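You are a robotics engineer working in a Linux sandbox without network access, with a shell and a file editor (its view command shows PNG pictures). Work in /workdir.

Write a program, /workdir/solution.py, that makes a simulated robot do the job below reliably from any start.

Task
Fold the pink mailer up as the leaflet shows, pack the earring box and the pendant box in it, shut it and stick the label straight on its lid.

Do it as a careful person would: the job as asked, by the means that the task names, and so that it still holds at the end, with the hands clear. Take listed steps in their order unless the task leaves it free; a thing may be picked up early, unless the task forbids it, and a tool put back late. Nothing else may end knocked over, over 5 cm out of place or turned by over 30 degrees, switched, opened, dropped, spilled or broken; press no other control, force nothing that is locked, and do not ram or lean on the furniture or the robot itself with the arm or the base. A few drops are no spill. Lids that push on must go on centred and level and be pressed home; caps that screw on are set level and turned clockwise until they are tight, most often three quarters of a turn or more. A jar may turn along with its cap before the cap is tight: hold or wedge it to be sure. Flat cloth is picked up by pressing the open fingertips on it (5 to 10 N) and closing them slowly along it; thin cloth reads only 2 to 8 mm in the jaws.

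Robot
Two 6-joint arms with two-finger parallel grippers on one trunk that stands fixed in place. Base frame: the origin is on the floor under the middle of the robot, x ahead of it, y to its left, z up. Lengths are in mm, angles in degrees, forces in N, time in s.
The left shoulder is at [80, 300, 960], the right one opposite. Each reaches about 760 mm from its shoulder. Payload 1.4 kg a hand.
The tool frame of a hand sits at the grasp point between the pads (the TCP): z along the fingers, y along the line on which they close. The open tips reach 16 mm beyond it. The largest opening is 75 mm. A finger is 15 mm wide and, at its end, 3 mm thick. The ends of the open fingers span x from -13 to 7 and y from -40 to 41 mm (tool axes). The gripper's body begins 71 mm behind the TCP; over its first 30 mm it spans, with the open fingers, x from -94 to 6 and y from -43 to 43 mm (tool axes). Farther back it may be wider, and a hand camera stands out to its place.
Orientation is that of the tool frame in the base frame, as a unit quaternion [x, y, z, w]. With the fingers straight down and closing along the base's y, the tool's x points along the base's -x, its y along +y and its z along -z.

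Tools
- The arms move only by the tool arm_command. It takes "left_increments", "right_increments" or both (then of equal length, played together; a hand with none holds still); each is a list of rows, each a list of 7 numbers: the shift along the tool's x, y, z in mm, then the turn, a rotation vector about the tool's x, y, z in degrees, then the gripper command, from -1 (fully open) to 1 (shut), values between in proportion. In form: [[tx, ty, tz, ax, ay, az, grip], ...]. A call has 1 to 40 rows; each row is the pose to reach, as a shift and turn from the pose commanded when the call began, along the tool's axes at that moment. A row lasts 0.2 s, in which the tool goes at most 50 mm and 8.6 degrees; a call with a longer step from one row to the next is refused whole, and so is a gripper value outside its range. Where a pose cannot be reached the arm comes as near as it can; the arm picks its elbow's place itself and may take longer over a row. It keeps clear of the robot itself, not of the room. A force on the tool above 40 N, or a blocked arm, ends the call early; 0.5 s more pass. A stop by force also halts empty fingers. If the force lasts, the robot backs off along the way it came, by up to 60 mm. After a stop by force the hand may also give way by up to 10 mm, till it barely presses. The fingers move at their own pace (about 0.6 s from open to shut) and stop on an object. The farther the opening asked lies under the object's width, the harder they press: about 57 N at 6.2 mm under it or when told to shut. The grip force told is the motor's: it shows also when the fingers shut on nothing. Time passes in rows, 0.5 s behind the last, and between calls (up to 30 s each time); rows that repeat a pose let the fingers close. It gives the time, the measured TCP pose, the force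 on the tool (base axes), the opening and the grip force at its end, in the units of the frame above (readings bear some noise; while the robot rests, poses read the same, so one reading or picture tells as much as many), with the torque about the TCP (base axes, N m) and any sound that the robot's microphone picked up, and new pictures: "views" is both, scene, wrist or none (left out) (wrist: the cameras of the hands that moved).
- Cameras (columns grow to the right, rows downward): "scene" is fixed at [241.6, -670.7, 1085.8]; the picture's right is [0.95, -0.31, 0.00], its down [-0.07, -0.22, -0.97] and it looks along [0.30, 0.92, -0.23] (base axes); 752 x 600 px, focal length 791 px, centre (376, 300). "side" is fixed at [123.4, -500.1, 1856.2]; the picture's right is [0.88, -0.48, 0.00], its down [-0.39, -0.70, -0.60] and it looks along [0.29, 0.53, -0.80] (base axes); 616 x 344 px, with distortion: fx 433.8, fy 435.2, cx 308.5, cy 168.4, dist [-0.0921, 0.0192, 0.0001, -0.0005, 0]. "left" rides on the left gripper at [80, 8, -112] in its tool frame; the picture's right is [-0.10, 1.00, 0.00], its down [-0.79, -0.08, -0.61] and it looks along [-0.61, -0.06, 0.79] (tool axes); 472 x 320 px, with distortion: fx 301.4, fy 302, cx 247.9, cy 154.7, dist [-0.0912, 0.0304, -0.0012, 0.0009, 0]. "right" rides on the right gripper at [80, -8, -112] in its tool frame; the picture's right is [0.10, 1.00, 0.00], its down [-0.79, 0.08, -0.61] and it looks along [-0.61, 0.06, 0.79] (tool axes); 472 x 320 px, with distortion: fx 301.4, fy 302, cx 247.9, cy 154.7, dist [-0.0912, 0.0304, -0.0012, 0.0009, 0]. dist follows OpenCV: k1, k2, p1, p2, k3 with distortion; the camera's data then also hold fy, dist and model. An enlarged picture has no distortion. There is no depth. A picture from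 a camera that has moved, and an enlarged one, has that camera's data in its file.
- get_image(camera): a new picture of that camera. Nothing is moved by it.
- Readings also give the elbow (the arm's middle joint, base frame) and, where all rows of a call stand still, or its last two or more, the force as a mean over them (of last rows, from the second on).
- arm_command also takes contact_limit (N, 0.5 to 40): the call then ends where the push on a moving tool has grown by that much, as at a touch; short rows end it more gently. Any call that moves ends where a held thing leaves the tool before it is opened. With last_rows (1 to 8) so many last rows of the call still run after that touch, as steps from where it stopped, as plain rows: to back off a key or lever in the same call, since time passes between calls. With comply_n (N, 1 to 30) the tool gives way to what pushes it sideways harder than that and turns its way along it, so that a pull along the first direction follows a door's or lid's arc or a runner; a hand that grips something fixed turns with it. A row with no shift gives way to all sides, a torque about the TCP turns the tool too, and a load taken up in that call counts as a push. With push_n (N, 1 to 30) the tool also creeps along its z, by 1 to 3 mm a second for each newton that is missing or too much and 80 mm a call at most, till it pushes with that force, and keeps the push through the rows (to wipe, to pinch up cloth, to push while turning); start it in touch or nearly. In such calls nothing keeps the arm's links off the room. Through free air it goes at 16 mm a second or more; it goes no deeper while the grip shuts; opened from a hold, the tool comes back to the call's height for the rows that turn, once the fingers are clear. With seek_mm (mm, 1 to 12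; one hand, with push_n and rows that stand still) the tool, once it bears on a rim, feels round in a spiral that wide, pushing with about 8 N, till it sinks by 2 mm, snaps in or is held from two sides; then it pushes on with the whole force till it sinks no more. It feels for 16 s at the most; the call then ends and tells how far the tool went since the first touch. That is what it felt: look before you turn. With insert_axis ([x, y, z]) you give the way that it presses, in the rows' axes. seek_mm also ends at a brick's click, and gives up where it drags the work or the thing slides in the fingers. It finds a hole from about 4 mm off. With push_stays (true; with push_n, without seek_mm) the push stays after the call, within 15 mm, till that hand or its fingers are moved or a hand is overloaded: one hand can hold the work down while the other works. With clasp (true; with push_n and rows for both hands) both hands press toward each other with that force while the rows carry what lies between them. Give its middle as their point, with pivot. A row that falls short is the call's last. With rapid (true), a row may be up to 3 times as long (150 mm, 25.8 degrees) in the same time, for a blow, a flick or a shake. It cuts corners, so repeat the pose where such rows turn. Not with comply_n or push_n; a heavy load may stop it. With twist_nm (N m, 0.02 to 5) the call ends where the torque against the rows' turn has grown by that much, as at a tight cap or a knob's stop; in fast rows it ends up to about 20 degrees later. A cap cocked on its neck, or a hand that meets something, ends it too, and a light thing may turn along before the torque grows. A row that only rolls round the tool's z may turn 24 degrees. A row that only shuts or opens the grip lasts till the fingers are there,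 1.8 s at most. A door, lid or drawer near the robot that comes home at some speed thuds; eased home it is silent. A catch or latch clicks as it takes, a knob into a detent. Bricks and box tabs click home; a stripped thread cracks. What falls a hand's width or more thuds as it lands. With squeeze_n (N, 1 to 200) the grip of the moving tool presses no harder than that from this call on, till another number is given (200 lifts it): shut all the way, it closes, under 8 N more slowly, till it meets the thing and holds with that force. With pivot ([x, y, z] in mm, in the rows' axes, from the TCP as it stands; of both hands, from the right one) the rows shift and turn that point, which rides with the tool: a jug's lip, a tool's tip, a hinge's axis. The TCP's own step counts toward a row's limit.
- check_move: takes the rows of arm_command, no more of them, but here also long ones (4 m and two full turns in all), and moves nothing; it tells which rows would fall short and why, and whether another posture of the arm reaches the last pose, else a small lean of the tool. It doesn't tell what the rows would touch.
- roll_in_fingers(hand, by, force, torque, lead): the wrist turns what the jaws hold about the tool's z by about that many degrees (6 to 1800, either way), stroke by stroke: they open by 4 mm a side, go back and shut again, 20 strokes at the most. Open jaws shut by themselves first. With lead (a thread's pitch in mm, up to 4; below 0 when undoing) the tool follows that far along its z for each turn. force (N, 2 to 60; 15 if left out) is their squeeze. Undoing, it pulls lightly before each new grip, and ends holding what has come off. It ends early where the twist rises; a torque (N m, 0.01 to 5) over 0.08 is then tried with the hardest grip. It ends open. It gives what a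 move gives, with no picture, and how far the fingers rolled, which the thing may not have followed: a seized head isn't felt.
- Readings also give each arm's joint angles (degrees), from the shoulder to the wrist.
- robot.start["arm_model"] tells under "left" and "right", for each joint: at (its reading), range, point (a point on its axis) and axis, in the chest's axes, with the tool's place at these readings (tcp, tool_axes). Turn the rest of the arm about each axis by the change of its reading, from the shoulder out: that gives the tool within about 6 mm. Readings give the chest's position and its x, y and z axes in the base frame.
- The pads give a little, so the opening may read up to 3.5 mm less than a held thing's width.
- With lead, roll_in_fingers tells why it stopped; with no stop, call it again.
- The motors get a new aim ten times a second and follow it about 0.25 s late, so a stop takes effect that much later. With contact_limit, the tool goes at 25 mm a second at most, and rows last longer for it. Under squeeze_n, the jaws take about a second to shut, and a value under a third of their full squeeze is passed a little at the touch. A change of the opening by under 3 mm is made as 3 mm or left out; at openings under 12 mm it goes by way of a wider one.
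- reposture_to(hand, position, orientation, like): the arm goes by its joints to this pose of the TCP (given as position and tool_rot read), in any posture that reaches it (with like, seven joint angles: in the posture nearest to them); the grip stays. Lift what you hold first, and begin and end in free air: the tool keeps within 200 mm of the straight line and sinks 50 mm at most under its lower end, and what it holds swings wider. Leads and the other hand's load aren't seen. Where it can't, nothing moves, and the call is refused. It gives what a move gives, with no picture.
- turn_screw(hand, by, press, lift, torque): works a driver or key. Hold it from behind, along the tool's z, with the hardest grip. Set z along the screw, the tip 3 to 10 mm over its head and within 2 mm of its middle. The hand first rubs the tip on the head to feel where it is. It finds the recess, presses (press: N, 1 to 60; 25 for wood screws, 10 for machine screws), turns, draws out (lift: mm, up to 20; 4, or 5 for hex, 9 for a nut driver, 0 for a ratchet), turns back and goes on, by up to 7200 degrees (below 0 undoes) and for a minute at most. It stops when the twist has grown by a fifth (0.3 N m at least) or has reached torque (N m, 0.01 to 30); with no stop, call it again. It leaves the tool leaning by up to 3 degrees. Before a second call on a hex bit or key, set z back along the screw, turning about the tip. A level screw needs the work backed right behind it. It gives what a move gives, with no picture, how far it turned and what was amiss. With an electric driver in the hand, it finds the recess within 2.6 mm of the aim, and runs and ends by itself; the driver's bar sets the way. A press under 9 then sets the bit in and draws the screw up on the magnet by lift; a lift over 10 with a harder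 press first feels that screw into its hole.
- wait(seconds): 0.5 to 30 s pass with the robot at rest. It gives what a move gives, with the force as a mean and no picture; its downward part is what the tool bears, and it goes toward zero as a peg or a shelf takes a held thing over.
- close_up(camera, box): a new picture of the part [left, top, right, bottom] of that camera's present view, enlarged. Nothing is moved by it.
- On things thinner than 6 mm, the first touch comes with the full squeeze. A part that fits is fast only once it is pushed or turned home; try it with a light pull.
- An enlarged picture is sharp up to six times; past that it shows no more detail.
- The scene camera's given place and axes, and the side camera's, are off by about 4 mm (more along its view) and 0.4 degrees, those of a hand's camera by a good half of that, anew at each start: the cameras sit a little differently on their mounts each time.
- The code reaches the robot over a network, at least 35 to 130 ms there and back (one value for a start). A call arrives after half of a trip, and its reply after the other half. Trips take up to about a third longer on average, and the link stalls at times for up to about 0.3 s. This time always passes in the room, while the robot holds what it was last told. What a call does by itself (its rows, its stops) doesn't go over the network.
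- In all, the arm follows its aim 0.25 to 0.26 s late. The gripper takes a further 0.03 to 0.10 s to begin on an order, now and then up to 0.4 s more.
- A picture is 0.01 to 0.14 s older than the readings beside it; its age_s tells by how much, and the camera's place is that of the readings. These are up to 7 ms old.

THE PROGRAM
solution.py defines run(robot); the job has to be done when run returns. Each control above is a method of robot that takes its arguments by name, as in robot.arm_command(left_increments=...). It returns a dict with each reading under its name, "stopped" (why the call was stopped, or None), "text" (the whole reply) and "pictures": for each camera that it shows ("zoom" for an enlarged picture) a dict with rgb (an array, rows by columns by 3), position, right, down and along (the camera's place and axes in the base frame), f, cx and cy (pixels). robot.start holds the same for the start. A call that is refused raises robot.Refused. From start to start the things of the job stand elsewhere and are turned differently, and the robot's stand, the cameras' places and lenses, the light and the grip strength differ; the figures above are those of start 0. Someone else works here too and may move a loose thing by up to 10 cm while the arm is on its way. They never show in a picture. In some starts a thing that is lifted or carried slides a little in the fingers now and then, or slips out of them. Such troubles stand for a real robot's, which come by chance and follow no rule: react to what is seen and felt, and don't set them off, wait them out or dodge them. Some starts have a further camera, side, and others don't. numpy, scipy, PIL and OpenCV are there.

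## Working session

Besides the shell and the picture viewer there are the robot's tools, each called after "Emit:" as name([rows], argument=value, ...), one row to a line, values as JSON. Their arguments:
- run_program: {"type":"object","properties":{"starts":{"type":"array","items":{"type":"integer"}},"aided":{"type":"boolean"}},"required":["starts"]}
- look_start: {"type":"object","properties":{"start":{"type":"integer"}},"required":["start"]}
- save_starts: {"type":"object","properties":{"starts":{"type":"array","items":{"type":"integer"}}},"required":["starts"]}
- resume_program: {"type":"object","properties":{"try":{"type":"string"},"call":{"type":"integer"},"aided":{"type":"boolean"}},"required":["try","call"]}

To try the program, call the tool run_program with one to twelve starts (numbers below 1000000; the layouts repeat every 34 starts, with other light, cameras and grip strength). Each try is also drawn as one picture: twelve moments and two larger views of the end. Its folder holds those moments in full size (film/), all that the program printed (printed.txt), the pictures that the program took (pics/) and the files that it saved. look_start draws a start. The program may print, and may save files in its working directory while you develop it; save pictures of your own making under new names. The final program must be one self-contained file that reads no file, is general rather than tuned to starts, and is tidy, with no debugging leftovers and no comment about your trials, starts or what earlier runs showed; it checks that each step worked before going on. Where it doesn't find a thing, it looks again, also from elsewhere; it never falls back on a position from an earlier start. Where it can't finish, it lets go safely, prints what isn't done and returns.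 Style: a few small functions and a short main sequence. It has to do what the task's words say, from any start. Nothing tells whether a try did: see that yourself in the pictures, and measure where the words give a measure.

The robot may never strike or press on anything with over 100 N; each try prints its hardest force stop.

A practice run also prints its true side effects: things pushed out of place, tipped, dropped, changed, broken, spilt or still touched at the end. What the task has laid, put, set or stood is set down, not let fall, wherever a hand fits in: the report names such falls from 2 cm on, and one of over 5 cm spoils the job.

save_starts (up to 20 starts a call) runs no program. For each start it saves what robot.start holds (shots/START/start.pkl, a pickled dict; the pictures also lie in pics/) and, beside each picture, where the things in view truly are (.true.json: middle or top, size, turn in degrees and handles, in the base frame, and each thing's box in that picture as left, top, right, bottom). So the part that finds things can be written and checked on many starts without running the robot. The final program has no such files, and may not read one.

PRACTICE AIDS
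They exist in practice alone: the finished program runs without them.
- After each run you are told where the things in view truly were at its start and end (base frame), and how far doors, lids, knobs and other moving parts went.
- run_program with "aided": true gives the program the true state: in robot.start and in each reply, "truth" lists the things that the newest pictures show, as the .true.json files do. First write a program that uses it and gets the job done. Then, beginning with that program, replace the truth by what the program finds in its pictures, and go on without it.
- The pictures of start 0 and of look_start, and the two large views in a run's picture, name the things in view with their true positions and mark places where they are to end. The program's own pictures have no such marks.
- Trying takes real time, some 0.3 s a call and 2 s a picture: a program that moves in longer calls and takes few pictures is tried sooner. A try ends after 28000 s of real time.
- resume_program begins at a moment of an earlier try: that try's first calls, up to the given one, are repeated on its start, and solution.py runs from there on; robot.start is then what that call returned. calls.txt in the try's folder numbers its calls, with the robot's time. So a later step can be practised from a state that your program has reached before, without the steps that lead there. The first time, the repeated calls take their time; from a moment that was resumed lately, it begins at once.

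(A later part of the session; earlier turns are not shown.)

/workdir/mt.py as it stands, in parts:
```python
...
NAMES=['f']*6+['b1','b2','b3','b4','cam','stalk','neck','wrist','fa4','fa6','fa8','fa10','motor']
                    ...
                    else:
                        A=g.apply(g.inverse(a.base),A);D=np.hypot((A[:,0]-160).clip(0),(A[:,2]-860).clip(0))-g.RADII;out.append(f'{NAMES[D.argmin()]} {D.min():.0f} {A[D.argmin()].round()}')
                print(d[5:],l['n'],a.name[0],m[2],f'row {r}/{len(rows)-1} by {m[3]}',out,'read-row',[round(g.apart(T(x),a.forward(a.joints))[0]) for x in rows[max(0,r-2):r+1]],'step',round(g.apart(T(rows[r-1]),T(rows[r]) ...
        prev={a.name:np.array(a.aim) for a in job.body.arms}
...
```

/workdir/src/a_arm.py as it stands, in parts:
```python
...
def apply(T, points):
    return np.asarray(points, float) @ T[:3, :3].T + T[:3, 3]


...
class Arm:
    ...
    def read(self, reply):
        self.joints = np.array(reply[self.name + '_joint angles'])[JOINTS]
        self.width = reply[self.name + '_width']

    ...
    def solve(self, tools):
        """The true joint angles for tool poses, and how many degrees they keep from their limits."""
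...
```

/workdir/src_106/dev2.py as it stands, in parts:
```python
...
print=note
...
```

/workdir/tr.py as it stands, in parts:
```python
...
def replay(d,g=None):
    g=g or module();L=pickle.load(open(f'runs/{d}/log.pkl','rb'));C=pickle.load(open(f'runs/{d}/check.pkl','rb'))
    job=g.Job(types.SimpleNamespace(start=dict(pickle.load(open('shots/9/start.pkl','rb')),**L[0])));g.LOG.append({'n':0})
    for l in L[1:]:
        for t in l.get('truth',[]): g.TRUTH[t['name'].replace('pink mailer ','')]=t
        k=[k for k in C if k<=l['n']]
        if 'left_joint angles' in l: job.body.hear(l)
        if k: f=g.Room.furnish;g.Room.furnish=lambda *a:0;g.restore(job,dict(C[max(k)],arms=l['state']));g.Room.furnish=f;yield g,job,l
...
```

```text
truly, parts that move: pink mailer right inner wall turns from 90 (shut) to 0 (open) degrees: -0 at the start, -0 to 104.9 on the way, 90.8 at the end; pink mailer right wall top turns from 90 (shut) to 0 (open) degrees: -0 at the start, -0 to 100.5 on the way, 88.5 at the end; pink mailer right front ear turns from 90 (shut) to 0 (open) degrees: -0 at the start, -77.9 to 172.1 on the way, 89.4 at the end; pink mailer right outer wall turns from 90 (shut) to 0 (open) degrees: -0 at the start, -0 to 89.7 on the way, 89.5 at the end; pink mailer front wall turns from 90 (shut) to 0 (open) degrees: 0 at the start, 0 to 165.4 on the way, 89.4 at the end; pink mailer right back ear turns from 90 (shut) to 0 (open) degrees: 0 at the start, 0 to 172 on the way, 89.5 at the end; pink mailer right lid wing turns from 90 (shut) to 0 (open) degrees: 0 at the start, 0 to 172 on the way, 89 at the end; pink mailer back wall turns from 90 (shut) to 0 (open) degrees: -0 at the start, -0.7 to 91.3 on the way, 91 at the end
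369 DONE

start 78: the program ran to its end; ended at 1012 s after 387 calls; force stops 0; side effects: none; picture: runs/108_start78/film.png
truly, at the start (base frame, mm): pink mailer middle [488.0, -50.0, 741.0], turned 144.0 degrees; earring box middle [450.0, 231.0, 749.0], turned 81.0 degrees; pink mailer inside top [485.0, -54.0, 742.0], turned 144.0 degrees; pendant box middle [584.0, 174.0, 749.0], turned -149.0 degrees; label middle [454.0, -340.0, 802.0], turned -111.0 degrees; brass spacer bead middle [425.0, 540.0, 744.0], turned -90.0 degrees; pen finial middle [425.0, 450.0, 747.0], turned -90.0 degrees; brass spacer bead middle [435.0, 380.0, 744.0], turned -90.0 degrees; pink mailer right lid wing middle [318.0, -125.0, 741.0], turned to 0.0 degrees (shut 90.0, open 0.0); marble pen holder middle [535.0, 480.0, 761.0], turned -90.0 degrees; ink refill middle [535.0, 620.0, 777.0], turned -90.0 degrees; pink mailer right back ear middle [360.0, -55.0, 741.0], turned to 0.0 degrees (shut 90.0, open 0.0); daisy clay bead middle [435.0, 320.0, 748.0], turned -90.0 degrees; pink clay bead middle [505.0, 380.0, 746.0], turned -90.0 degrees; pen parts block middle [535.0, 620.0, 757.0], turned -90.0 degrees; pink mailer lid middle [394.0, -179.0, 741.0], turned to -0.0 degrees (shut 90.0, open 0.0)
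truly, at the end (base frame, mm): pink mailer middle [392.0, 7.0, 741.0], turned -102.0 degrees; earring box middle [398.0, 44.0, 751.0], turned -12.0 degrees; pink mailer inside top [395.0, 6.0, 742.0], turned -102.0 degrees; pendant box middle [383.0, -20.0, 751.0], turned -104.0 degrees; label middle [389.0, -17.0, 798.0], turned -103.0 degrees; pink mailer right wall top middle [375.0, -70.0, 799.0], turned to 89.4 degrees (shut 90.0, open 0.0); daisy clay bead middle [435.0, 320.0, 748.0], turned -90.0 degrees; pink mailer left wall top middle [408.0, 84.0, 799.0], turned to 87.6 degrees (shut 90.0, open 0.0); pink mailer left front ear middle [380.0, 90.0, 769.0], turned to 89.4 degrees (shut 90.0, open 0.0); pink mailer right outer wall middle [375.0, -73.0, 770.0], turned to 89.5 degrees (shut 90.0, open 0.0); pink mailer right front ear middle [347.0, -64.0, 769.0], turned to 89.4 degrees (shut 90.0, open 0.0); pink mailer right inner wall middle [376.0, -67.0, 771.0], turned to 89.9 degrees (shut 90.0, open 0.0); pink mailer right lid wing middle [376.0, -64.0, 775.0], turned to 90.9 degrees (shut 90.0, open 0.0); pink mailer right back ear middle [403.0, -76.0, 768.0], turned to 89.5 degrees (shut 90.0, open 0.0); pink mailer left outer wall middle [408.0, 86.0, 770.0], turned to 89.5 degrees (shut 90.0, open 0.0); label stand middle [456.0, -340.0, 771.0], turned -111.0 degrees
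truly, parts that move: pink mailer right lid wing turns from 90 (shut) to 0 (open) degrees: 0 at the start, 0 to 172 on the way, 90.9 at the end; pink mailer right back ear turns from 90 (shut) to 0 (open) degrees: 0 at the start, 0 to 172 on the way, 89.5 at the end; pink mailer lid turns from 90 (shut) to 0 (open) degrees: -0 at the start, -36.4 to 91.4 on the way, 91.3 at the end; pink mailer tuck flap turns from 90 (shut) to 0 (open) degrees: -0 at the start, -1 to 128.4 on the way, 88.3 at the end; pink mailer left lid wing turns from 90 (shut) to 0 (open) degrees: 0 at the start, 0 to 172.1 on the way, 89 at the end; pink mailer back wall turns from 90 (shut) to 0 (open) degrees: -0 at the start, -1.1 to 92.2 on the way, 91.1 at the end; pink mailer right front ear turns from 90 (shut) to 0 (open) degrees: -0 at the start, -78.1 to 172.1 on the way, 89.4 at the end; pink mailer right inner wall turns from 90 (shut) to 0 (open) degrees: -0 at the start, -0 to 104.6 on the way, 89.9 at the end
387 DONE

start 79: the program ran to its end; ended at 809 s after 332 calls; force stops 0; side effects: none; picture: runs/108_start79/film.png
truly, at the start (base frame, mm): pink mailer middle [320.0, 170.0, 741.0], turned -108.0 degrees; earring box middle [328.0, 339.0, 751.0], turned 101.0 degrees; pink mailer inside top [324.0, 169.0, 742.0], turned -108.0 degrees; pendant box middle [524.0, 206.0, 751.0], turned 105.0 degrees; label middle [464.0, -223.0, 802.0], turned -109.0 degrees; pink mailer right inner wall middle [268.0, 6.0, 741.0], turned to -0.0 degrees (shut 90.0, open 0.0); pink mailer right wall top middle [277.0, 36.0, 741.0], turned to -0.0 degrees (shut 90.0, open 0.0); pink mailer right outer wall middle [287.0, 65.0, 741.0], turned to -0.0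 degrees (shut 90.0, open 0.0); pink mailer right back ear middle [364.0, 51.0, 741.0], turned to 0.0 degrees (shut 90.0, open 0.0); pink mailer right front ear middle [215.0, 98.0, 741.0], turned to -0.0 degrees (shut 90.0, open 0.0); pink mailer left wall top middle [363.0, 305.0, 741.0], turned to -0.0 degrees (shut 90.0, open 0.0); pink mailer left inner wall middle [372.0, 334.0, 741.0], turned to -0.0 degrees (shut 90.0, open 0.0); pink mailer left front ear middle [276.0, 290.0, 741.0], turned to -0.0 degrees (shut 90.0, open 0.0); pink mailer left outer wall middle [353.0, 275.0, 741.0], turned to -0.0 degrees (shut 90.0, open 0.0); daisy clay bead middle [335.0, 420.0, 748.0], turned -90.0 degrees; pink mailer right lid wing middle [444.0, 32.0, 741.0], turned to 0.0 degrees (shut 90.0, open 0.0)
truly, at the end (base frame, mm): pink mailer middle [369.0, 102.0, 741.0], turned -89.0 degrees; earring box middle [259.0, 458.0, 749.0], turned 60.0 degrees; pendant box middle [373.0, 71.0, 751.0], turned 89.0 degrees; label middle [464.0, -223.0, 802.0], turned -109.0 degrees; brass spacer bead middle [335.0, 480.0, 744.0], turned -90.0 degrees; daisy clay bead middle [335.0, 420.0, 748.0], turned -90.0 degrees; pen finial middle [325.0, 550.0, 747.0], turned -90.0 degrees; pink clay bead middle [405.0, 480.0, 746.0], turned -90.0 degrees; white clay bead middle [405.0, 420.0, 745.0], turned -90.0 degrees; brass spacer bead middle [325.0, 640.0, 744.0], turned -90.0 degrees; pink mailer right lid wing middle [423.0, 9.0, 850.0], turned to 0.6 degrees (shut 90.0, open 0.0); pink mailer right wall top middle [371.0, 23.0, 799.0], turned to 89.4 degrees (shut 90.0, open 0.0); pink mailer right front ear middle [342.0, 23.0, 768.0], turned to 89.4 degrees (shut 90.0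, open 0.0); marble pen holder middle [435.0, 580.0, 761.0], turned -90.0 degrees; pink mailer right outer wall middle [371.0, 21.0, 770.0], turned to 89.5 degrees (shut 90.0, open 0.0); pink mailer right inner wall middle [371.0, 26.0, 771.0], turned to 89.9 degrees (shut 90.0, open 0.0)
truly, parts that move: pink mailer right inner wall turns from 90 (shut) to 0 (open) degrees: -0 at the start, -0 to 105.8 on the way, 89.9 at the end; pink mailer right wall top turns from 90 (shut) to 0 (open) degrees: -0 at the start, -0 to 100.8 on the way, 89.4 at the end; pink mailer right outer wall turns from 90 (shut) to 0 (open) degrees: -0 at the start, -2.1 to 89.7 on the way, 89.5 at the end; pink mailer right back ear turns from 90 (shut) to 0 (open) degrees: 0 at the start, -0.6 to 172 on the way, 89.5 at the end; pink mailer right front ear turns from 90 (shut) to 0 (open) degrees: -0 at the start, -75.3 to 172.1 on the way, 89.4 at the end; pink mailer left wall top turns from 90 (shut) to 0 (open) degrees: -0 at the start, -0 to 99.9 on the way, 94.9 at the end; pink mailer left inner wall turns from 90 (shut) to 0 (open) degrees: -0 at the start, -0 to 104.2 on the way, 84.4 at the end; pink mailer left front ear turns from 90 (shut) to 0 (open) degrees: -0 at the start, -75.3 to 172.1 on the way, 89.4 at the end
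332 GAVE UP pack the earring box

start 84: the program ran to its end; ended at 1134 s after 441 calls; force stops 0; side effects: none; picture: runs/108_start84/film.png
truly, at the start (base frame, mm): pink mailer middle [325.0, -59.0, 741.0], turned -91.0 degrees; earring box middle [264.0, 232.0, 749.0], turned -43.0 degrees; pink mailer inside top [329.0, -59.0, 742.0], turned -91.0 degrees; pendant box middle [484.0, 196.0, 749.0], turned -83.0 degrees; label middle [462.0, -241.0, 802.0], turned -122.0 degrees; pink mailer left inner wall middle [328.0, 113.0, 741.0], turned to -0.0 degrees (shut 90.0, open 0.0); pink mailer left wall top middle [327.0, 82.0, 741.0], turned to -0.0 degrees (shut 90.0, open 0.0); pink mailer left outer wall middle [327.0, 51.0, 741.0], turned to -0.0 degrees (shut 90.0, open 0.0); pink mailer left front ear middle [248.0, 43.0, 741.0], turned to -0.0 degrees (shut 90.0, open 0.0); pink mailer left back ear middle [405.0, 40.0, 741.0], turned to 0.0 degrees (shut 90.0, open 0.0); pink mailer right outer wall middle [324.0, -169.0, 741.0], turned to -0.0 degrees (shut 90.0, open 0.0); pink mailer right wall top middle [323.0, -200.0, 741.0], turned to -0.0 degrees (shut 90.0, open 0.0); pink mailer right front ear middle [246.0, -158.0, 741.0], turned to -0.0 degrees (shut 90.0, open 0.0); pink mailer right inner wall middle [323.0, -231.0, 741.0], turned to -0.0 degrees (shut 90.0, open 0.0); pink mailer right back ear middle [402.0, -161.0, 741.0], turned to 0.0 degrees (shut 90.0, open 0.0); pink mailer front wall middle [246.0, -58.0, 741.0], turned to 0.0 degrees (shut 90.0, open 0.0)
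truly, at the end (base frame, mm): pink mailer middle [366.0, 2.0, 741.0], turned -103.0 degrees; earring box middle [373.0, 37.0, 751.0], turned -104.0 degrees; pink mailer inside top [370.0, 1.0, 742.0], turned -103.0 degrees; pendant box middle [364.0, -29.0, 751.0], turned -105.0 degrees; label middle [360.0, -24.0, 798.0], turned -104.0 degrees; daisy clay bead middle [335.0, 370.0, 748.0], turned -90.0 degrees; pink mailer right wall top middle [348.0, -75.0, 799.0], turned to 89.3 degrees (shut 90.0, open 0.0); label stand middle [463.0, -242.0, 771.0], turned -122.0 degrees; pink mailer left wall top middle [384.0, 78.0, 799.0], turned to 87.5 degrees (shut 90.0, open 0.0); pink mailer right outer wall middle [347.0, -77.0, 770.0], turned to 89.5 degrees (shut 90.0, open 0.0); pink mailer left front ear middle [356.0, 85.0, 769.0], turned to 89.4 degrees (shut 90.0, open 0.0); pink mailer right inner wall middle [348.0, -72.0, 771.0], turned to 90.0 degrees (shut 90.0, open 0.0); pink mailer right lid wing middle [349.0, -68.0, 775.0], turned to 90.9 degrees (shut 90.0, open 0.0); pink mailer right front ear middle [319.0, -68.0, 769.0], turned to 89.4 degrees (shut 90.0, open 0.0); pink mailer right back ear middle [375.0, -81.0, 768.0], turned to 89.5 degrees (shut 90.0, open 0.0); white clay bead middle [405.0, 370.0, 745.0], turned -90.0 degrees
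truly, parts that move: pink mailer left inner wall turns from 90 (shut) to 0 (open) degrees: -0 at the start, -0 to 104.5 on the way, 91.8 at the end; pink mailer left wall top turns from 90 (shut) to 0 (open) degrees: -0 at the start, -0 to 100.4 on the way, 87.5 at the end; pink mailer left outer wall turns from 90 (shut) to 0 (open) degrees: -0 at the start, -0.5 to 90.4 on the way, 89.5 at the end; pink mailer left front ear turns from 90 (shut) to 0 (open) degrees: -0 at the start, -77.8 to 172.1 on the way, 89.4 at the end; pink mailer left back ear turns from 90 (shut) to 0 (open) degrees: 0 at the start, -0.5 to 172 on the way, 89.5 at the end; pink mailer right outer wall turns from 90 (shut) to 0 (open) degrees: -0 at the start, -0 to 89.7 on the way, 89.5 at the end; pink mailer right wall top turns from 90 (shut) to 0 (open) degrees: -0 at the start, -0 to 100.8 on the way, 89.3 at the end; pink mailer right front ear turns from 90 (shut) to 0 (open) degrees: -0 at the start, -77.8 to 172.1 on the way, 89.4 at the end
441 DONE

start 89: the program ran to its end; ended at 962 s after 382 calls; force stops 0; side effects: none; picture: runs/108_start89/film.png
truly, at the start (base frame, mm): pink mailer middle [347.0, 28.0, 741.0], turned -65.0 degrees; earring box middle [546.0, 319.0, 749.0], turned 11.0 degrees; pink mailer inside top [351.0, 30.0, 742.0], turned -65.0 degrees; pendant box middle [308.0, 329.0, 749.0], turned -29.0 degrees; label middle [499.0, -162.0, 802.0], turned -113.0 degrees; pink mailer front wall middle [275.0, -5.0, 741.0], turned to 0.0 degrees (shut 90.0, open 0.0); pink mailer right front ear middle [318.0, -96.0, 741.0], turned to -0.0 degrees (shut 90.0, open 0.0); pink mailer right outer wall middle [393.0, -72.0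, 741.0], turned to -0.0 degrees (shut 90.0, open 0.0); pink mailer left front ear middle [234.0, 87.0, 741.0], turned to -0.0 degrees (shut 90.0, open 0.0); pink mailer right wall top middle [406.0, -100.0, 741.0], turned to -0.0 degrees (shut 90.0, open 0.0); pink mailer right inner wall middle [419.0, -128.0, 741.0], turned to -0.0 degrees (shut 90.0, open 0.0); pink mailer left outer wall middle [302.0, 128.0, 741.0], turned to -0.0 degrees (shut 90.0, open 0.0); pink mailer back wall middle [420.0, 61.0, 741.0], turned to -0.0 degrees (shut 90.0, open 0.0); pink mailer right back ear middle [460.0, -31.0, 741.0], turned to 0.0 degrees (shut 90.0, open 0.0); pink mailer left wall top middle [289.0, 157.0, 741.0], turned to -0.0 degrees (shut 90.0, open 0.0); pink mailer left inner wall middle [276.0, 185.0, 741.0], turned to -0.0 degrees (shut 90.0, open 0.0)
truly, at the end (base frame, mm): pink mailer middle [379.0, 24.0, 741.0], turned -96.0 degrees; earring box middle [377.0, 60.0, 751.0], turned -96.0 degrees; pink mailer inside top [383.0, 24.0, 742.0], turned -96.0 degrees; pendant box middle [374.0, -7.0, 751.0], turned -97.0 degrees; label middle [376.0, -1.0, 798.0], turned -95.0 degrees; pink mailer right wall top middle [372.0, -54.0, 799.0], turned to 88.9 degrees (shut 90.0, open 0.0); pink mailer left wall top middle [387.0, 103.0, 799.0], turned to 88.3 degrees (shut 90.0, open 0.0); pink mailer left front ear middle [358.0, 105.0, 769.0], turned to 89.4 degrees (shut 90.0, open 0.0); pink mailer right front ear middle [343.0, -51.0, 769.0], turned to 89.4 degrees (shut 90.0, open 0.0); pink mailer right outer wall middle [372.0, -57.0, 770.0], turned to 89.5 degrees (shut 90.0, open 0.0); pink mailer right inner wall middle [372.0, -51.0, 771.0],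 turned to 90.4 degrees (shut 90.0, open 0.0); pink mailer right lid wing middle [372.0, -48.0, 775.0], turned to 90.8 degrees (shut 90.0, open 0.0); pink mailer left outer wall middle [387.0, 105.0, 770.0], turned to 89.5 degrees (shut 90.0, open 0.0); pink mailer left lid wing middle [386.0, 97.0, 775.0], turned to 89.0 degrees (shut 90.0, open 0.0); pink mailer left inner wall middle [387.0, 100.0, 771.0], turned to 90.9 degrees (shut 90.0, open 0.0); black clay slug middle [385.0, -370.0, 747.0], turned -90.0 degrees
truly, parts that move: pink mailer front wall turns from 90 (shut) to 0 (open) degrees: 0 at the start, 0 to 164 on the way, 89.4 at the end; pink mailer right front ear turns from 90 (shut) to 0 (open) degrees: -0 at the start, -78.8 to 172.1 on the way, 89.4 at the end; pink mailer right outer wall turns from 90 (shut) to 0 (open) degrees: -0 at the start, -0 to 89.7 on the way, 89.5 at the end; pink mailer left front ear turns from 90 (shut) to 0 (open) degrees: -0 at the start, -78.8 to 172.1 on the way, 89.4 at the end; pink mailer right wall top turns from 90 (shut) to 0 (open) degrees: -0 at the start, -0 to 100.5 on the way, 88.9 at the end; pink mailer right inner wall turns from 90 (shut) to 0 (open) degrees: -0 at the start, -0 to 105.5 on the way, 90.4 at the end; pink mailer left outer wall turns from 90 (shut) to 0 (open) degrees: -0 at the start, -0.8 to 90.3 on the way, 89.5 at the end; pink mailer back wall turns from 90 (shut) to 0 (open) degrees: -0 at the start, -0.9 to 92.2 on the way, 91.1 at the end
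382 DONE

start 92: the program ran to its end; ended at 902 s after 362 calls; force stops 0; side effects: none; picture: runs/108_start92/film.png
truly, at the start (base frame, mm): pink mailer middle [486.0, -43.0, 741.0], turned 42.0 degrees; earring box middle [556.0, 199.0, 749.0], turned 174.0 degrees; pink mailer inside top [483.0, -40.0, 742.0], turned 42.0 degrees; pendant box middle [409.0, 251.0, 749.0], turned -147.0 degrees; label middle [465.0, -301.0, 802.0], turned -50.0 degrees; pink mailer left inner wall middle [358.0, -157.0, 741.0], turned to -0.0 degrees (shut 90.0, open 0.0); pink mailer left wall top middle [381.0, -137.0, 741.0], turned to -0.0 degrees (shut 90.0, open 0.0); pink mailer left back ear middle [359.0, -51.0, 741.0], turned to 0.0 degrees (shut 90.0, open 0.0); pink mailer left outer wall middle [404.0, -116.0, 741.0], turned to -0.0 degrees (shut 90.0, open 0.0); pink mailer left lid wing middle [309.0, 14.0, 741.0], turned to 0.0 degrees (shut 90.0, open 0.0); pink mailer tuck flap middle [330.0, 132.0, 741.0], turned to -0.0 degrees (shut 90.0, open 0.0); pink mailer left front ear middle [463.0, -168.0, 741.0], turned to -0.0 degrees (shut 90.0, open 0.0); pink mailer lid middle [380.0, 76.0, 741.0], turned to -0.0 degrees (shut 90.0, open 0.0); pink mailer back wall middle [433.0, 17.0, 741.0], turned to -0.0 degrees (shut 90.0, open 0.0); daisy clay bead middle [335.0, 320.0, 748.0], turned -90.0 degrees; label stand middle [466.0, -299.0, 771.0], turned -50.0 degrees
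truly, at the end (base frame, mm): pink mailer middle [388.0, -4.0, 741.0], turned -86.0 degrees; earring box middle [521.0, 337.0, 749.0], turned 109.0 degrees; pink mailer inside top [392.0, -3.0, 742.0], turned -86.0 degrees; pendant box middle [272.0, 499.0, 749.0], turned -30.0 degrees; label middle [465.0, -301.0, 802.0], turned -50.0 degrees; brass spacer bead middle [325.0, 540.0, 744.0], turned -90.0 degrees; pen finial middle [325.0, 450.0, 747.0], turned -90.0 degrees; brass spacer bead middle [335.0, 380.0, 744.0], turned -90.0 degrees; marble pen holder middle [435.0, 480.0, 761.0], turned -90.0 degrees; pink clay bead middle [405.0, 380.0, 746.0], turned -90.0 degrees; daisy clay bead middle [335.0, 320.0, 748.0], turned -90.0 degrees; ink refill middle [435.0, 620.0, 777.0], turned -90.0 degrees; pen parts block middle [435.0, 620.0, 757.0], turned -90.0 degrees; pink mailer right lid wing middle [446.0, -94.0, 850.0], turned to 1.1 degrees (shut 90.0, open 0.0); pink mailer right wall top middle [393.0, -82.0, 799.0], turned to 88.5 degrees (shut 90.0, open 0.0); pink mailer right front ear middle [365.0, -84.0, 768.0], turned to 89.5 degrees (shut 90.0, open 0.0)
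truly, parts that move: pink mailer left inner wall turns from 90 (shut) to 0 (open) degrees: -0 at the start, -0 to 103.8 on the way, 90.2 at the end; pink mailer left wall top turns from 90 (shut) to 0 (open) degrees: -0 at the start, -0 to 102.4 on the way, 89.1 at the end; pink mailer left back ear turns from 90 (shut) to 0 (open) degrees: 0 at the start, -0.8 to 172 on the way, 89.5 at the end; pink mailer left outer wall turns from 90 (shut) to 0 (open) degrees: -0 at the start, -0.3 to 90.4 on the way, 89.5 at the end; pink mailer left lid wing turns from 90 (shut) to 0 (open) degrees: 0 at the start, 0 to 0.6 on the way, 0.5 at the end; pink mailer tuck flap turns from 90 (shut) to 0 (open) degrees: -0 at the start, -0 to 0.9 on the way, 0.7 at the end; pink mailer left front ear turns from 90 (shut) to 0 (open) degrees: -0 at the start, -79.7 to 172.1 on the way, 89.5 at the end; pink mailer lid turns from 90 (shut) to 0 (open) degrees: -0 at the start, -0.1 to 2.1 on the way, -0.1 at the end
362 GAVE UP pack the pendant box

start 96: the program ran to its end; ended at 941 s after 367 calls; force stops 0; side effects: none; picture: runs/108_start96/film.png
truly, at the start (base frame, mm): pink mailer middle [392.0, -101.0, 741.0], turned -83.0 degrees; earring box middle [623.0, 63.0, 749.0], turned 89.0 degrees; pink mailer inside top [396.0, -101.0, 742.0], turned -83.0 degrees; pendant box middle [550.0, 187.0, 749.0], turned 33.0 degrees; label middle [464.0, -368.0, 802.0], turned -80.0 degrees; pink mailer front wall middle [313.0, -111.0, 741.0], turned to 0.0 degrees (shut 90.0, open 0.0); pen finial middle [375.0, 400.0, 747.0], turned -90.0 degrees; pink mailer right front ear middle [326.0, -210.0, 741.0], turned to -0.0 degrees (shut 90.0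, open 0.0); brass spacer bead middle [375.0, 490.0, 744.0], turned -90.0 degrees; pink mailer right outer wall middle [405.0, -210.0, 741.0], turned to -0.0 degrees (shut 90.0, open 0.0); brass spacer bead middle [385.0, 330.0, 744.0], turned -90.0 degrees; pink mailer left front ear middle [303.0, -10.0, 741.0], turned to -0.0 degrees (shut 90.0, open 0.0); pink mailer right wall top middle [409.0, -241.0, 741.0], turned to -0.0 degrees (shut 90.0, open 0.0); pink mailer right inner wall middle [413.0, -272.0, 741.0], turned to -0.0 degrees (shut 90.0, open 0.0); marble pen holder middle [485.0, 430.0, 761.0], turned -90.0 degrees; daisy clay bead middle [385.0, 270.0, 748.0], turned -90.0 degrees
truly, at the end (base frame, mm): pink mailer middle [441.0, -9.0, 741.0], turned -72.0 degrees; earring box middle [436.0, 28.0, 751.0], turned 106.0 degrees; pink mailer inside top [445.0, -8.0, 742.0], turned -72.0 degrees; label middle [449.0, -31.0, 798.0], turned -72.0 degrees; daisy clay bead middle [385.0, 270.0, 748.0], turned -90.0 degrees; white clay bead middle [455.0, 270.0, 745.0], turned -90.0 degrees; pink mailer left wall top middle [416.0, 66.0, 799.0], turned to 88.9 degrees (shut 90.0, open 0.0); pink clay bead middle [455.0, 330.0, 746.0], turned -90.0 degrees; label stand middle [466.0, -367.0, 771.0], turned -80.0 degrees; pink mailer left outer wall middle [416.0, 68.0, 770.0], turned to 89.5 degrees (shut 90.0, open 0.0); pink mailer left inner wall middle [417.0, 63.0, 771.0], turned to 90.4 degrees (shut 90.0, open 0.0); pink mailer left lid wing middle [418.0, 60.0, 775.0], turned to 90.3 degrees (shut 90.0, open 0.0); pink mailer left front ear middle [389.0, 57.0, 769.0], turned to 89.4 degrees (shut 90.0, open 0.0); pink mailer right front ear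 middle [438.0, -93.0, 769.0], turned to 89.4 degrees (shut 90.0, open 0.0); pink mailer left back ear middle [443.0, 75.0, 768.0], turned to 89.5 degrees (shut 90.0, open 0.0); pink mailer right wall top middle [466.0, -84.0, 799.0], turned to 89.3 degrees (shut 90.0, open 0.0)
truly, parts that move: pink mailer front wall turns from 90 (shut) to 0 (open) degrees: 0 at the start, 0 to 165.2 on the way, 89.4 at the end; pink mailer right front ear turns from 90 (shut) to 0 (open) degrees: -0 at the start, -77.3 to 172.1 on the way, 89.4 at the end; pink mailer right outer wall turns from 90 (shut) to 0 (open) degrees: -0 at the start, -0 to 89.9 on the way, 89.5 at the end; pink mailer left front ear turns from 90 (shut) to 0 (open) degrees: -0 at the start, -77.3 to 172.1 on the way, 89.4 at the end; pink mailer right wall top turns from 90 (shut) to 0 (open) degrees: -0 at the start, -0 to 100.3 on the way, 89.3 at the end; pink mailer right inner wall turns from 90 (shut) to 0 (open) degrees: -0 at the start, -0 to 105.2 on the way, 90 at the end; pink mailer left inner wall turns from 90 (shut) to 0 (open) degrees: -0 at the start, -0 to 104.3 on the way, 90.4 at the end; pink mailer back wall turns from 90 (shut) to 0 (open) degrees: -0 at the start, -0.8 to 92.1 on the way, 90.9 at the end
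367 DONE
```

```bash
cd /workdir; python ns.py 108 | cut -c1-900; for s in 79 92; do grep -E "aside|spot|pack|fit (earr|pend)|gripped|box " runs/108_start$s/notes.txt | tr -s ' ' | cut -c1-110 | paste -sd'|'; done
```

```text
== 108_start65 47 calibrated 0.94 | 63 unreachable left [577. 460. 847.] [-17. 65. 32. 64. 85. -16.] -1 | 388 DONE
== 108_start67 47 calibrated 0.96 | 377 stopped in row 4 (right hand): the held thing left the tool; the commanded pose is now | 395 DONE
== 108_start69 47 calibrated 0.98 | 385 DONE
== 108_start71 47 calibrated 0.90 | 356 stopped in row 4 (right hand): the held thing left the tool; the commanded pose is now | 374 DONE
== 108_start73 47 calibrated 0.93 | 372 DONE
== 108_start76 47 calibrated 0.94 | 349 SHORT right row 20 (row 20: the arm would meet the robot's body; short by 8.0 mm and 0 | 369 DONE
== 108_start78 47 calibrated 0.94 | 63 unreachable left [602. 261. 847.] [5. 65. 31. 70. 104. 44.] -2 | 387 DONE
== 108_start79 47 calibrated 0.96 | 62 SHORT left row 9 (row 9: the arm would meet the robot's body; short by 4.0 mm and 0.0 d | 219 roll the other side wall: the left fingers stand 0.0 mm apart | 273 SHORT left row 15 (row 15: the arm would meet the robot's body; short by 10.0 mm and 0 | 273 pack the earring box: the arm cannot get there | 287 SHORT left row 15 (row 15: the arm would meet the robot's body; short by 10.0 mm and 0 | 287 pack the earring box: the arm cannot get there | 301 SHORT left row 15 (row 15: the arm would meet the robot's body; short by 10.0 mm and 0 | 301 pack the earring box: the arm cannot get there | 315 SHORT left row 15 (row 15: the arm would meet the robot's body; short by 9.0 mm and 0. | 315 pack the earring box: the arm cannot get there | 332 SHORT left row 2 (row 2: the arm would meet the robot's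 body; short by 4.0 mm and 0.0  | 332 pack the earring box: 
== 108_start84 47 calibrated 0.94 | 299 pack the pendant box: the left fingers stand 39.3 mm apart | 423 stopped in row 5 (right hand): the held thing left the tool; the commanded pose is now | 441 DONE
== 108_start89 47 calibrated 0.95 | 363 stopped in row 1 (right hand): the held thing left the tool; the commanded pose is now | 382 DONE
== 108_start92 47 calibrated 0.97 | 54 SHORT left row 6 (row 6: the arm would meet the robot's body; short by 4.0 mm and 0.0 d | 55 SHORT left row 1 (row 1: the arm would meet the robot's body; short by 15.0 mm and 1.0  | 55 put the pendant box aside: the arm cannot get there | 258 SHORT left row 7 (row 7: the arm would meet the other arm; short by 8.0 mm and 1.0 deg | 259 SHORT left row 1 (row 1: the arm would meet the other arm; short by 15.0 mm and 2.0 de | 262 SHORT left row 7 (row 7: the arm would meet the other arm; short by 6.0 mm and 1.0 deg | 306 SHORT left row 15 (row 15: the arm would meet the robot's body; short by 4.0 mm and 0. | 306 pack the pendant box: the arm cannot get there | 320 SHORT left row 15 (row 15: the arm would meet the robot's body; short by 11.0 mm and 0 | 320 pack the pendant box: the arm cannot get there | 334 SHORT left row 15 (row 15: the arm would meet 
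== 108_start96 47 calibrated 0.96 | 257 err [-2.6 0.4 -0.6] | 349 stopped in row 5 (right hand): the held thing left the tool; the commanded pose is now | 367 DONE
13 spot pink mailer 0.80 |47 spot pendant box 0.57 |47 fit pend 1247 0 |47 spot earring box 0.52 |47 fit earr 1538 87 |47 spot label 0.70 |49 fit pend 200 0 M321,169,-108|49 aside pendant box here 2.33 grasp 0.00 best 0.18 [525 360 -70] |51 gripped [0.1 0.2 1.9] |52 box 46.6 |53 box 46.6 |57 fit earr 200 0 |57 aside earring box here 1.74 grasp 0.00 best 0.15 [265 460 -30] |59 gripped [5.2 1.5 2.8] |60 box 48.8 |61 box 48.8 |252 pack the pendant box 0.00 [1] |254 fit pend 200 0 |256 gripped [-2.2 -5.3 -0.5] |257 box 46.6 |260 box 46.6 |270 pack the earring box 0.00 [-1] |272 fit earr 200 0 |273 pack the earring box: the arm cannot get there |284 pack the earring box 0.00 [-1] |286 fit earr 200 0 |287 pack the earring box: the arm cannot get there |298 pack the earring box 0.00 [-1] |300 fit earr 200 0 |301 pack the earring box: the arm cannot get there |312 pack the earring box 0.00 [-1] |314 fit earr 200 0 |315 pack the earring box: the arm cannot get there |326 pack the earring box 0.00 [-1] |328 fit earr 200 0 |330 fit earr 200 0 |330 aside earring box here 0.93 grasp 0.00 best 0.07 [265 460 -30] |332 pack the earring box: the arm cannot get there |332 GAVE UP pack the earring box 
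13 spot pink mailer 0.76 |47 spot pendant box 0.64 |47 fit pend 1720 4 |47 spot earring box 0.38 |47 fit earr 1060 49 |47 spot label 0.67 |49 fit pend 200 0 M482,-42,42|49 aside pendant box here 1.13 grasp 0.00 best 0.24 [265 500 -30] |51 gripped [ 2. -0.4 0.8] |52 box 46.7 |53 box 46.7 |55 put the pendant box aside: the arm cannot get there |68 fit earr 200 0 |68 aside earring box here 1.48 grasp 0.00 best 0.10 [525 340 -70] |70 gripped [-0.9 0.8 0.5] |71 box 48.5 |72 box 48.5 |303 pack the pendant box 0.00 [1] |305 fit pend 200 0 |306 pack the pendant box: the arm cannot get there |317 pack the pendant box 0.00 [1] |319 fit pend 200 0 |320 pack the pendant box: the arm cannot get there |331 pack the pendant box 0.00 [1] |333 fit pend 200 0 |334 pack the pendant box: the arm cannot get there |345 pack the pendant box 0.00 [1] |347 fit pend 200 0 |348 pack the pendant box: the arm cannot get there |359 pack the pendant box 0.00 [1] |361 fit pend 200 0 |362 pack the pendant box: the arm cannot get there |362 GAVE UP pack the pendant box 
```

```bash
cd /workdir && python - <<'EOF'
s=open('mt.py').read()
s=s.replace("""out.append(f'{NAMES[D.argmin()]} {D.min():.0f} {A[D.argmin()].round()}')""","""out.append(f'{NAMES[D.argmin()]} {D.min():.0f} {A[D.argmin()].round()} cam{A[10].round()} wr{A[13].round()} q{(a.solve(T(x))[0]).round()}')""").replace("out,'read-row'","out[1],'read-row'")
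open('mt.py','w').write(s)
EOF
python mt.py 108 | tr -s ' ' | sed 's/\. / /g; s/\.\]/]/g'; python ns.py 108 79:200:256 92:240:305 | cut -c1-2500
```

```text
108_start76 349 r robot row 20/21 by 8.0 b1 -2 [185 -28 857] cam[ 151 -142 882] wr[130 -16 939] q[ 76 20 136 3 134 -12] read-row [4, 5, 11] step 6.3 toend 8.6
108_start79 62 l robot row 9/21 by 4.0 cam 11 [187 358 858] cam[187 358 858] wr[249 447 945] q[-38 10 148 3 98 17] read-row [2, 5, 7] step 2.5 toend 17.4
108_start79 273 l robot row 15/18 by 10.0 cam -0 [176 341 859] cam[176 341 859] wr[225 409 971] q[-33 -6 158 -3 106 19] read-row [5, 4, 14] step 9.9 toend 27.1
108_start79 287 l robot row 15/18 by 10.0 cam -0 [176 340 859] cam[176 340 859] wr[225 408 971] q[-33 -6 158 -3 106 19] read-row [5, 4, 14] step 9.9 toend 27.1
108_start79 301 l robot row 15/18 by 10.0 cam -1 [175 341 859] cam[175 341 859] wr[224 409 971] q[-34 -6 159 -3 106 19] read-row [5, 6, 15] step 9.9 toend 27.1
108_start79 315 l robot row 15/18 by 9.0 cam -1 [175 341 859] cam[175 341 859] wr[224 409 971] q[-33 -6 159 -3 106 19] read-row [5, 5, 14] step 9.9 toend 27.1
108_start79 332 l robot row 2/16 by 4.0 cam 7 [183 359 863] cam[183 359 863] wr[244 446 952] q[-39 8 148 4 99 17] read-row [1, 5, 10] step 4.4 toend 28.2
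108_start92 54 l robot row 6/21 by 4.0 cam 8 [184 408 860] cam[184 408 860] wr[241 490 957] q[-46 11 143 0 95 9] read-row [5, 7, 10] step 2.6 toend 25.0
108_start92 55 l robot row 1/8 by 15.0 cam 13 [189 413 821] cam[189 413 821] wr[244 493 921] q[-46 20 145 -12 95 9] read-row [32, 44] step 14.6 toend 65.1
108_start92 258 l other row 7/10 by 8.0 motor-motor 29 read-row [12, 18, 25] step 7.0 toend 24.0
108_start92 259 l other row 1/5 by 15.0 motor-motor 36 read-row [41, 56] step 14.4 toend 5.1
108_start92 262 l other row 7/10 by 6.0 motor-motor 29 read-row [9, 14, 21] step 7.0 toend 24.0
108_start92 306 l robot row 15/18 by 4.0 cam 5 [181 393 859] cam[181 393 859] wr[225 453 977] q[-43 -2 154 -10 100 9] read-row [8, 1, 11] step 10.0 toend 27.4
108_start92 320 l robot row 15/18 by 11.0 cam 4 [180 394 859] cam[180 394 859] wr[224 454 977] q[-43 -2 154 -10 100 9] read-row [7, 3, 12] step 10.0 toend 27.4
108_start92 334 l robot row 15/18 by 10.0 cam 4 [180 394 859] cam[180 394 859] wr[225 453 977] q[-43 -2 154 -10 99 9] read-row [8, 2, 11] step 10.0 toend 27.4
108_start92 348 l robot row 15/18 by 10.0 cam 4 [180 394 859] cam[180 394 859] wr[225 454 977] q[-43 -2 154 -10 99 9] read-row [8, 2, 11] step 10.0 toend 27.4
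108_start92 362 l robot row 15/18 by 11.0 cam 4 [180 394 859] cam[180 394 859] wr[225 454 977] q[-43 -2 154 -10 99 9] read-row [8, 2, 11] step 10.0 toend 27.4
== 108_start79 201 under [112.2 -10.1 6.9] lO8 lT4 lI4 rBE90 M356,91,-89 | 202 roll lBE94 lO88 lT88 lI30 | 205 pinched 5.6 B87 lBE89 lT76 lI104 M352,97,-87 | 206 !! heard click lT88 lI92 | 207 seated 5.6 | M356,98,-89 | 217 roll the other side wall 0.01 [1, 16] | 219 roll the other side wall: the left fingers stand 0.0 mm apart lT96 lI84 M370,93,-88 | M371,102,-89 | F~79/91 | 230 roll the other side wall 0.00 [1, 28] | 236 under [111.7 -7.5 8.] rO8 rT4 rI4 M367,105,-89 | 237 roll rO89 rT101 rI12 | 240 pinched 6.0 rT74 rI106 M368,98,-89 | 241 !! heard click rT89 rI92 | 242 seated 5.8 | 252 pack the pendant box 0.00 [1] | 256 gripped [-2.2 -5.3 -0.5]
== 108_start92 249 back up B82 lBE91 rBE93 M389,-1,-84 | 253 under [112.6 -7.8 9.1] B86 lO9 lT5 lI4 rBE89 M387,-4,-89 | 254 roll lO90 lT101 lI13 | 257 pinched 6.2 lT76 lI104 M386,-1,-87 | 258 SHORT left row 7 (row 7: the arm would meet the other arm; short by 8.0 mm and 1.0 degrees) | 259 SHORT left row 1 (row 1: the arm would meet the other arm; short by 15.0 mm and 2.0 degrees) | 259 seated 6.0 | 261 pinched 5.8 lT85 lI95 M385,4,-86 | 262 SHORT left row 7 (row 7: the arm would meet the other arm; short by 6.0 mm and 1.0 degrees) | 263 seated 5.8 | 265 !! heard click lFE89 lT89 lI92 | 265 pinched 5.8 | 267 seated 5.8 | 277 roll the other side wall 0.00 [1, 40] | 283 under [113.1 -9.9 6.7] rO9 rT5 rI4 | 284 roll rO89 rT100 rI16 | 287 pinched 6.2 rT78 rI102 M385,-2,-87 | 289 seated 6.0 | 291 pinched 6.0 rFE89 rT84 rI96 M386,-5,-87 | 292 !! heard click rT88 rI92 | 293 seated 5.8 | B89 | 303 pack the pendant box 0.00 [1]
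```

```bash
cd /workdir && python tr.py 108_start79 207 233 | tr -s ' ' | cut -c1-200 | grep -v " get"; grep -h "roll the other side wall [0-9]" runs/{099,100,101,102,103,106,108}*/notes.txt | sed -E 's/.*wall [0-9.]+ (\[.*\]).*/\1/' | sort | uniq -c; python - <<'EOF'
import tr,numpy as np
for d,n in(('108_start79',273),('108_start92',306),('106_start55',88),('108_start76',349)):
  for g,job,l in tr.replay(d):
    if l['n']==n:
        a=job.body.arms[d.endswith('76')];print(d,(g.apply(a.base,(187,300,860))-(187,300,860)).round(),a.offsets.round(1));break
EOF
```

```text
207 arm l[-77.9 -1.1 9.6] want[-75. -2. 8.] w5.6 g59.1 f[-1. -1. 4.] 
208 arm l[-54.7 -6.8 12.7] want[-54. -7. 12.] w30.2 g0.0 f[ 2. 2. -1.] M356,98,-89 
209 arm l[-53.8 -6.4 71.6] want[-54. -7. 70.] w30.2 g0.1 f[-1. -1. -3.] 
210 arm l[-234.3 -44.5 150.8] want[-236. -42. 150.] w0.0 g43.8 f[1. 3. 1.] 
211 arm r[79.5 31.7 25.1] want[82. 31. 23.] w32.0 g0.0 f[1. 1. 1.] 
212 arm r[81. 13.7 93.2] want[82. 12. 93.] w32.0 g0.2 f[ 1. 2. -2.] 
213 arm l[-234.8 -44.3 151.2] want[-236. -42. 150.] w0.0 g43.3 f[1. 2. 0.] 
214 arm r[244. -49.1 150.3] want[243. -50. 150.] w0.0 g42.6 f[-3. 2. 1.] 
218 arm l[-77.4 -52.2 102.5] want[-77. -49. 102.] w35.0 g0.0 f[-0. 1. 2.] 
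219 arm l[-77.1 -53.6 56.7] want[-84. -55. 33.] w0.0 g45.4 f[-3. -5. 27.] lT96 lI84 M370,93,-88 
220 arm l[-67.8 -54.6 57.3] want[-83. -56. 33.] w29.8 g0.0 f[-1. -6. 26.] 
221 arm l[-72.3 -66.7 92.3] want[-74. -66. 92.] w30.4 g0.1 f[-1. 0. -1.] M371,102,-89 
222 arm l[-330.1 -66.1 199.3] want[-329. -65. 200.] w0.0 g45.0 f[ 3. -3. -3.] 
223 arm r[249.1 -65.5 149.2] want[247. -65. 150.] w30.0 g0.2 f[-2. 3. -0.] 
224 arm r[258. -79. 173.7] want[257. -81. 174.] w30.0 g0.0 f[-2. 0. -3.] 
225 arm r[530.8 -78.6 200.7] want[531. -81. 200.] w0.0 g45.4 f[-2. -3. -2.] 
226 arm l[-235.9 -57.9 151.6] want[-236. -57. 150.] w0.0 g45.6 f[-2. 2. 1.] 
227 arm r[243.1 -65.1 150.8] want[244. -65. 150.] w0.0 g45.3 f[0. 1. 2.] 
231 arm l[-76.1 -50. 100.3] want[-77. -49. 100.] w35.0 g0.1 f[-0. 1. 1.] 
232 arm l[-78.1 -35.5 32.7] want[-75. -32. 33.] w5.6 g59.0 f[0. 0. 2.] M366,104,-89 
233 arm r[225.4 -7.3 7.5] want[225. -5. 8.] w0.0 g45.5 f[ 0. -0. 3.] 
      3 [-1, 40]
      4 [-1]
      1 [1, 16]
      4 [1, 28]
     27 [1, 40]
     24 [1]
108_start79 [8. 3. 1.] [ 0.1  1.  -0.6  1.4 -0.4  3.5]
108_start92 [21.  8. -3.] [ 0.2 -0.4  0.3  6.3  0.2  5.5]
106_start55 [9. 5. 1.] [-0.4  0.3 -0.5  1.3 -2.2  4.5]
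108_start76 [10. -1.  4.] [-0.5  0.7 -0.2  0.7 -0.7 -0.5]
```

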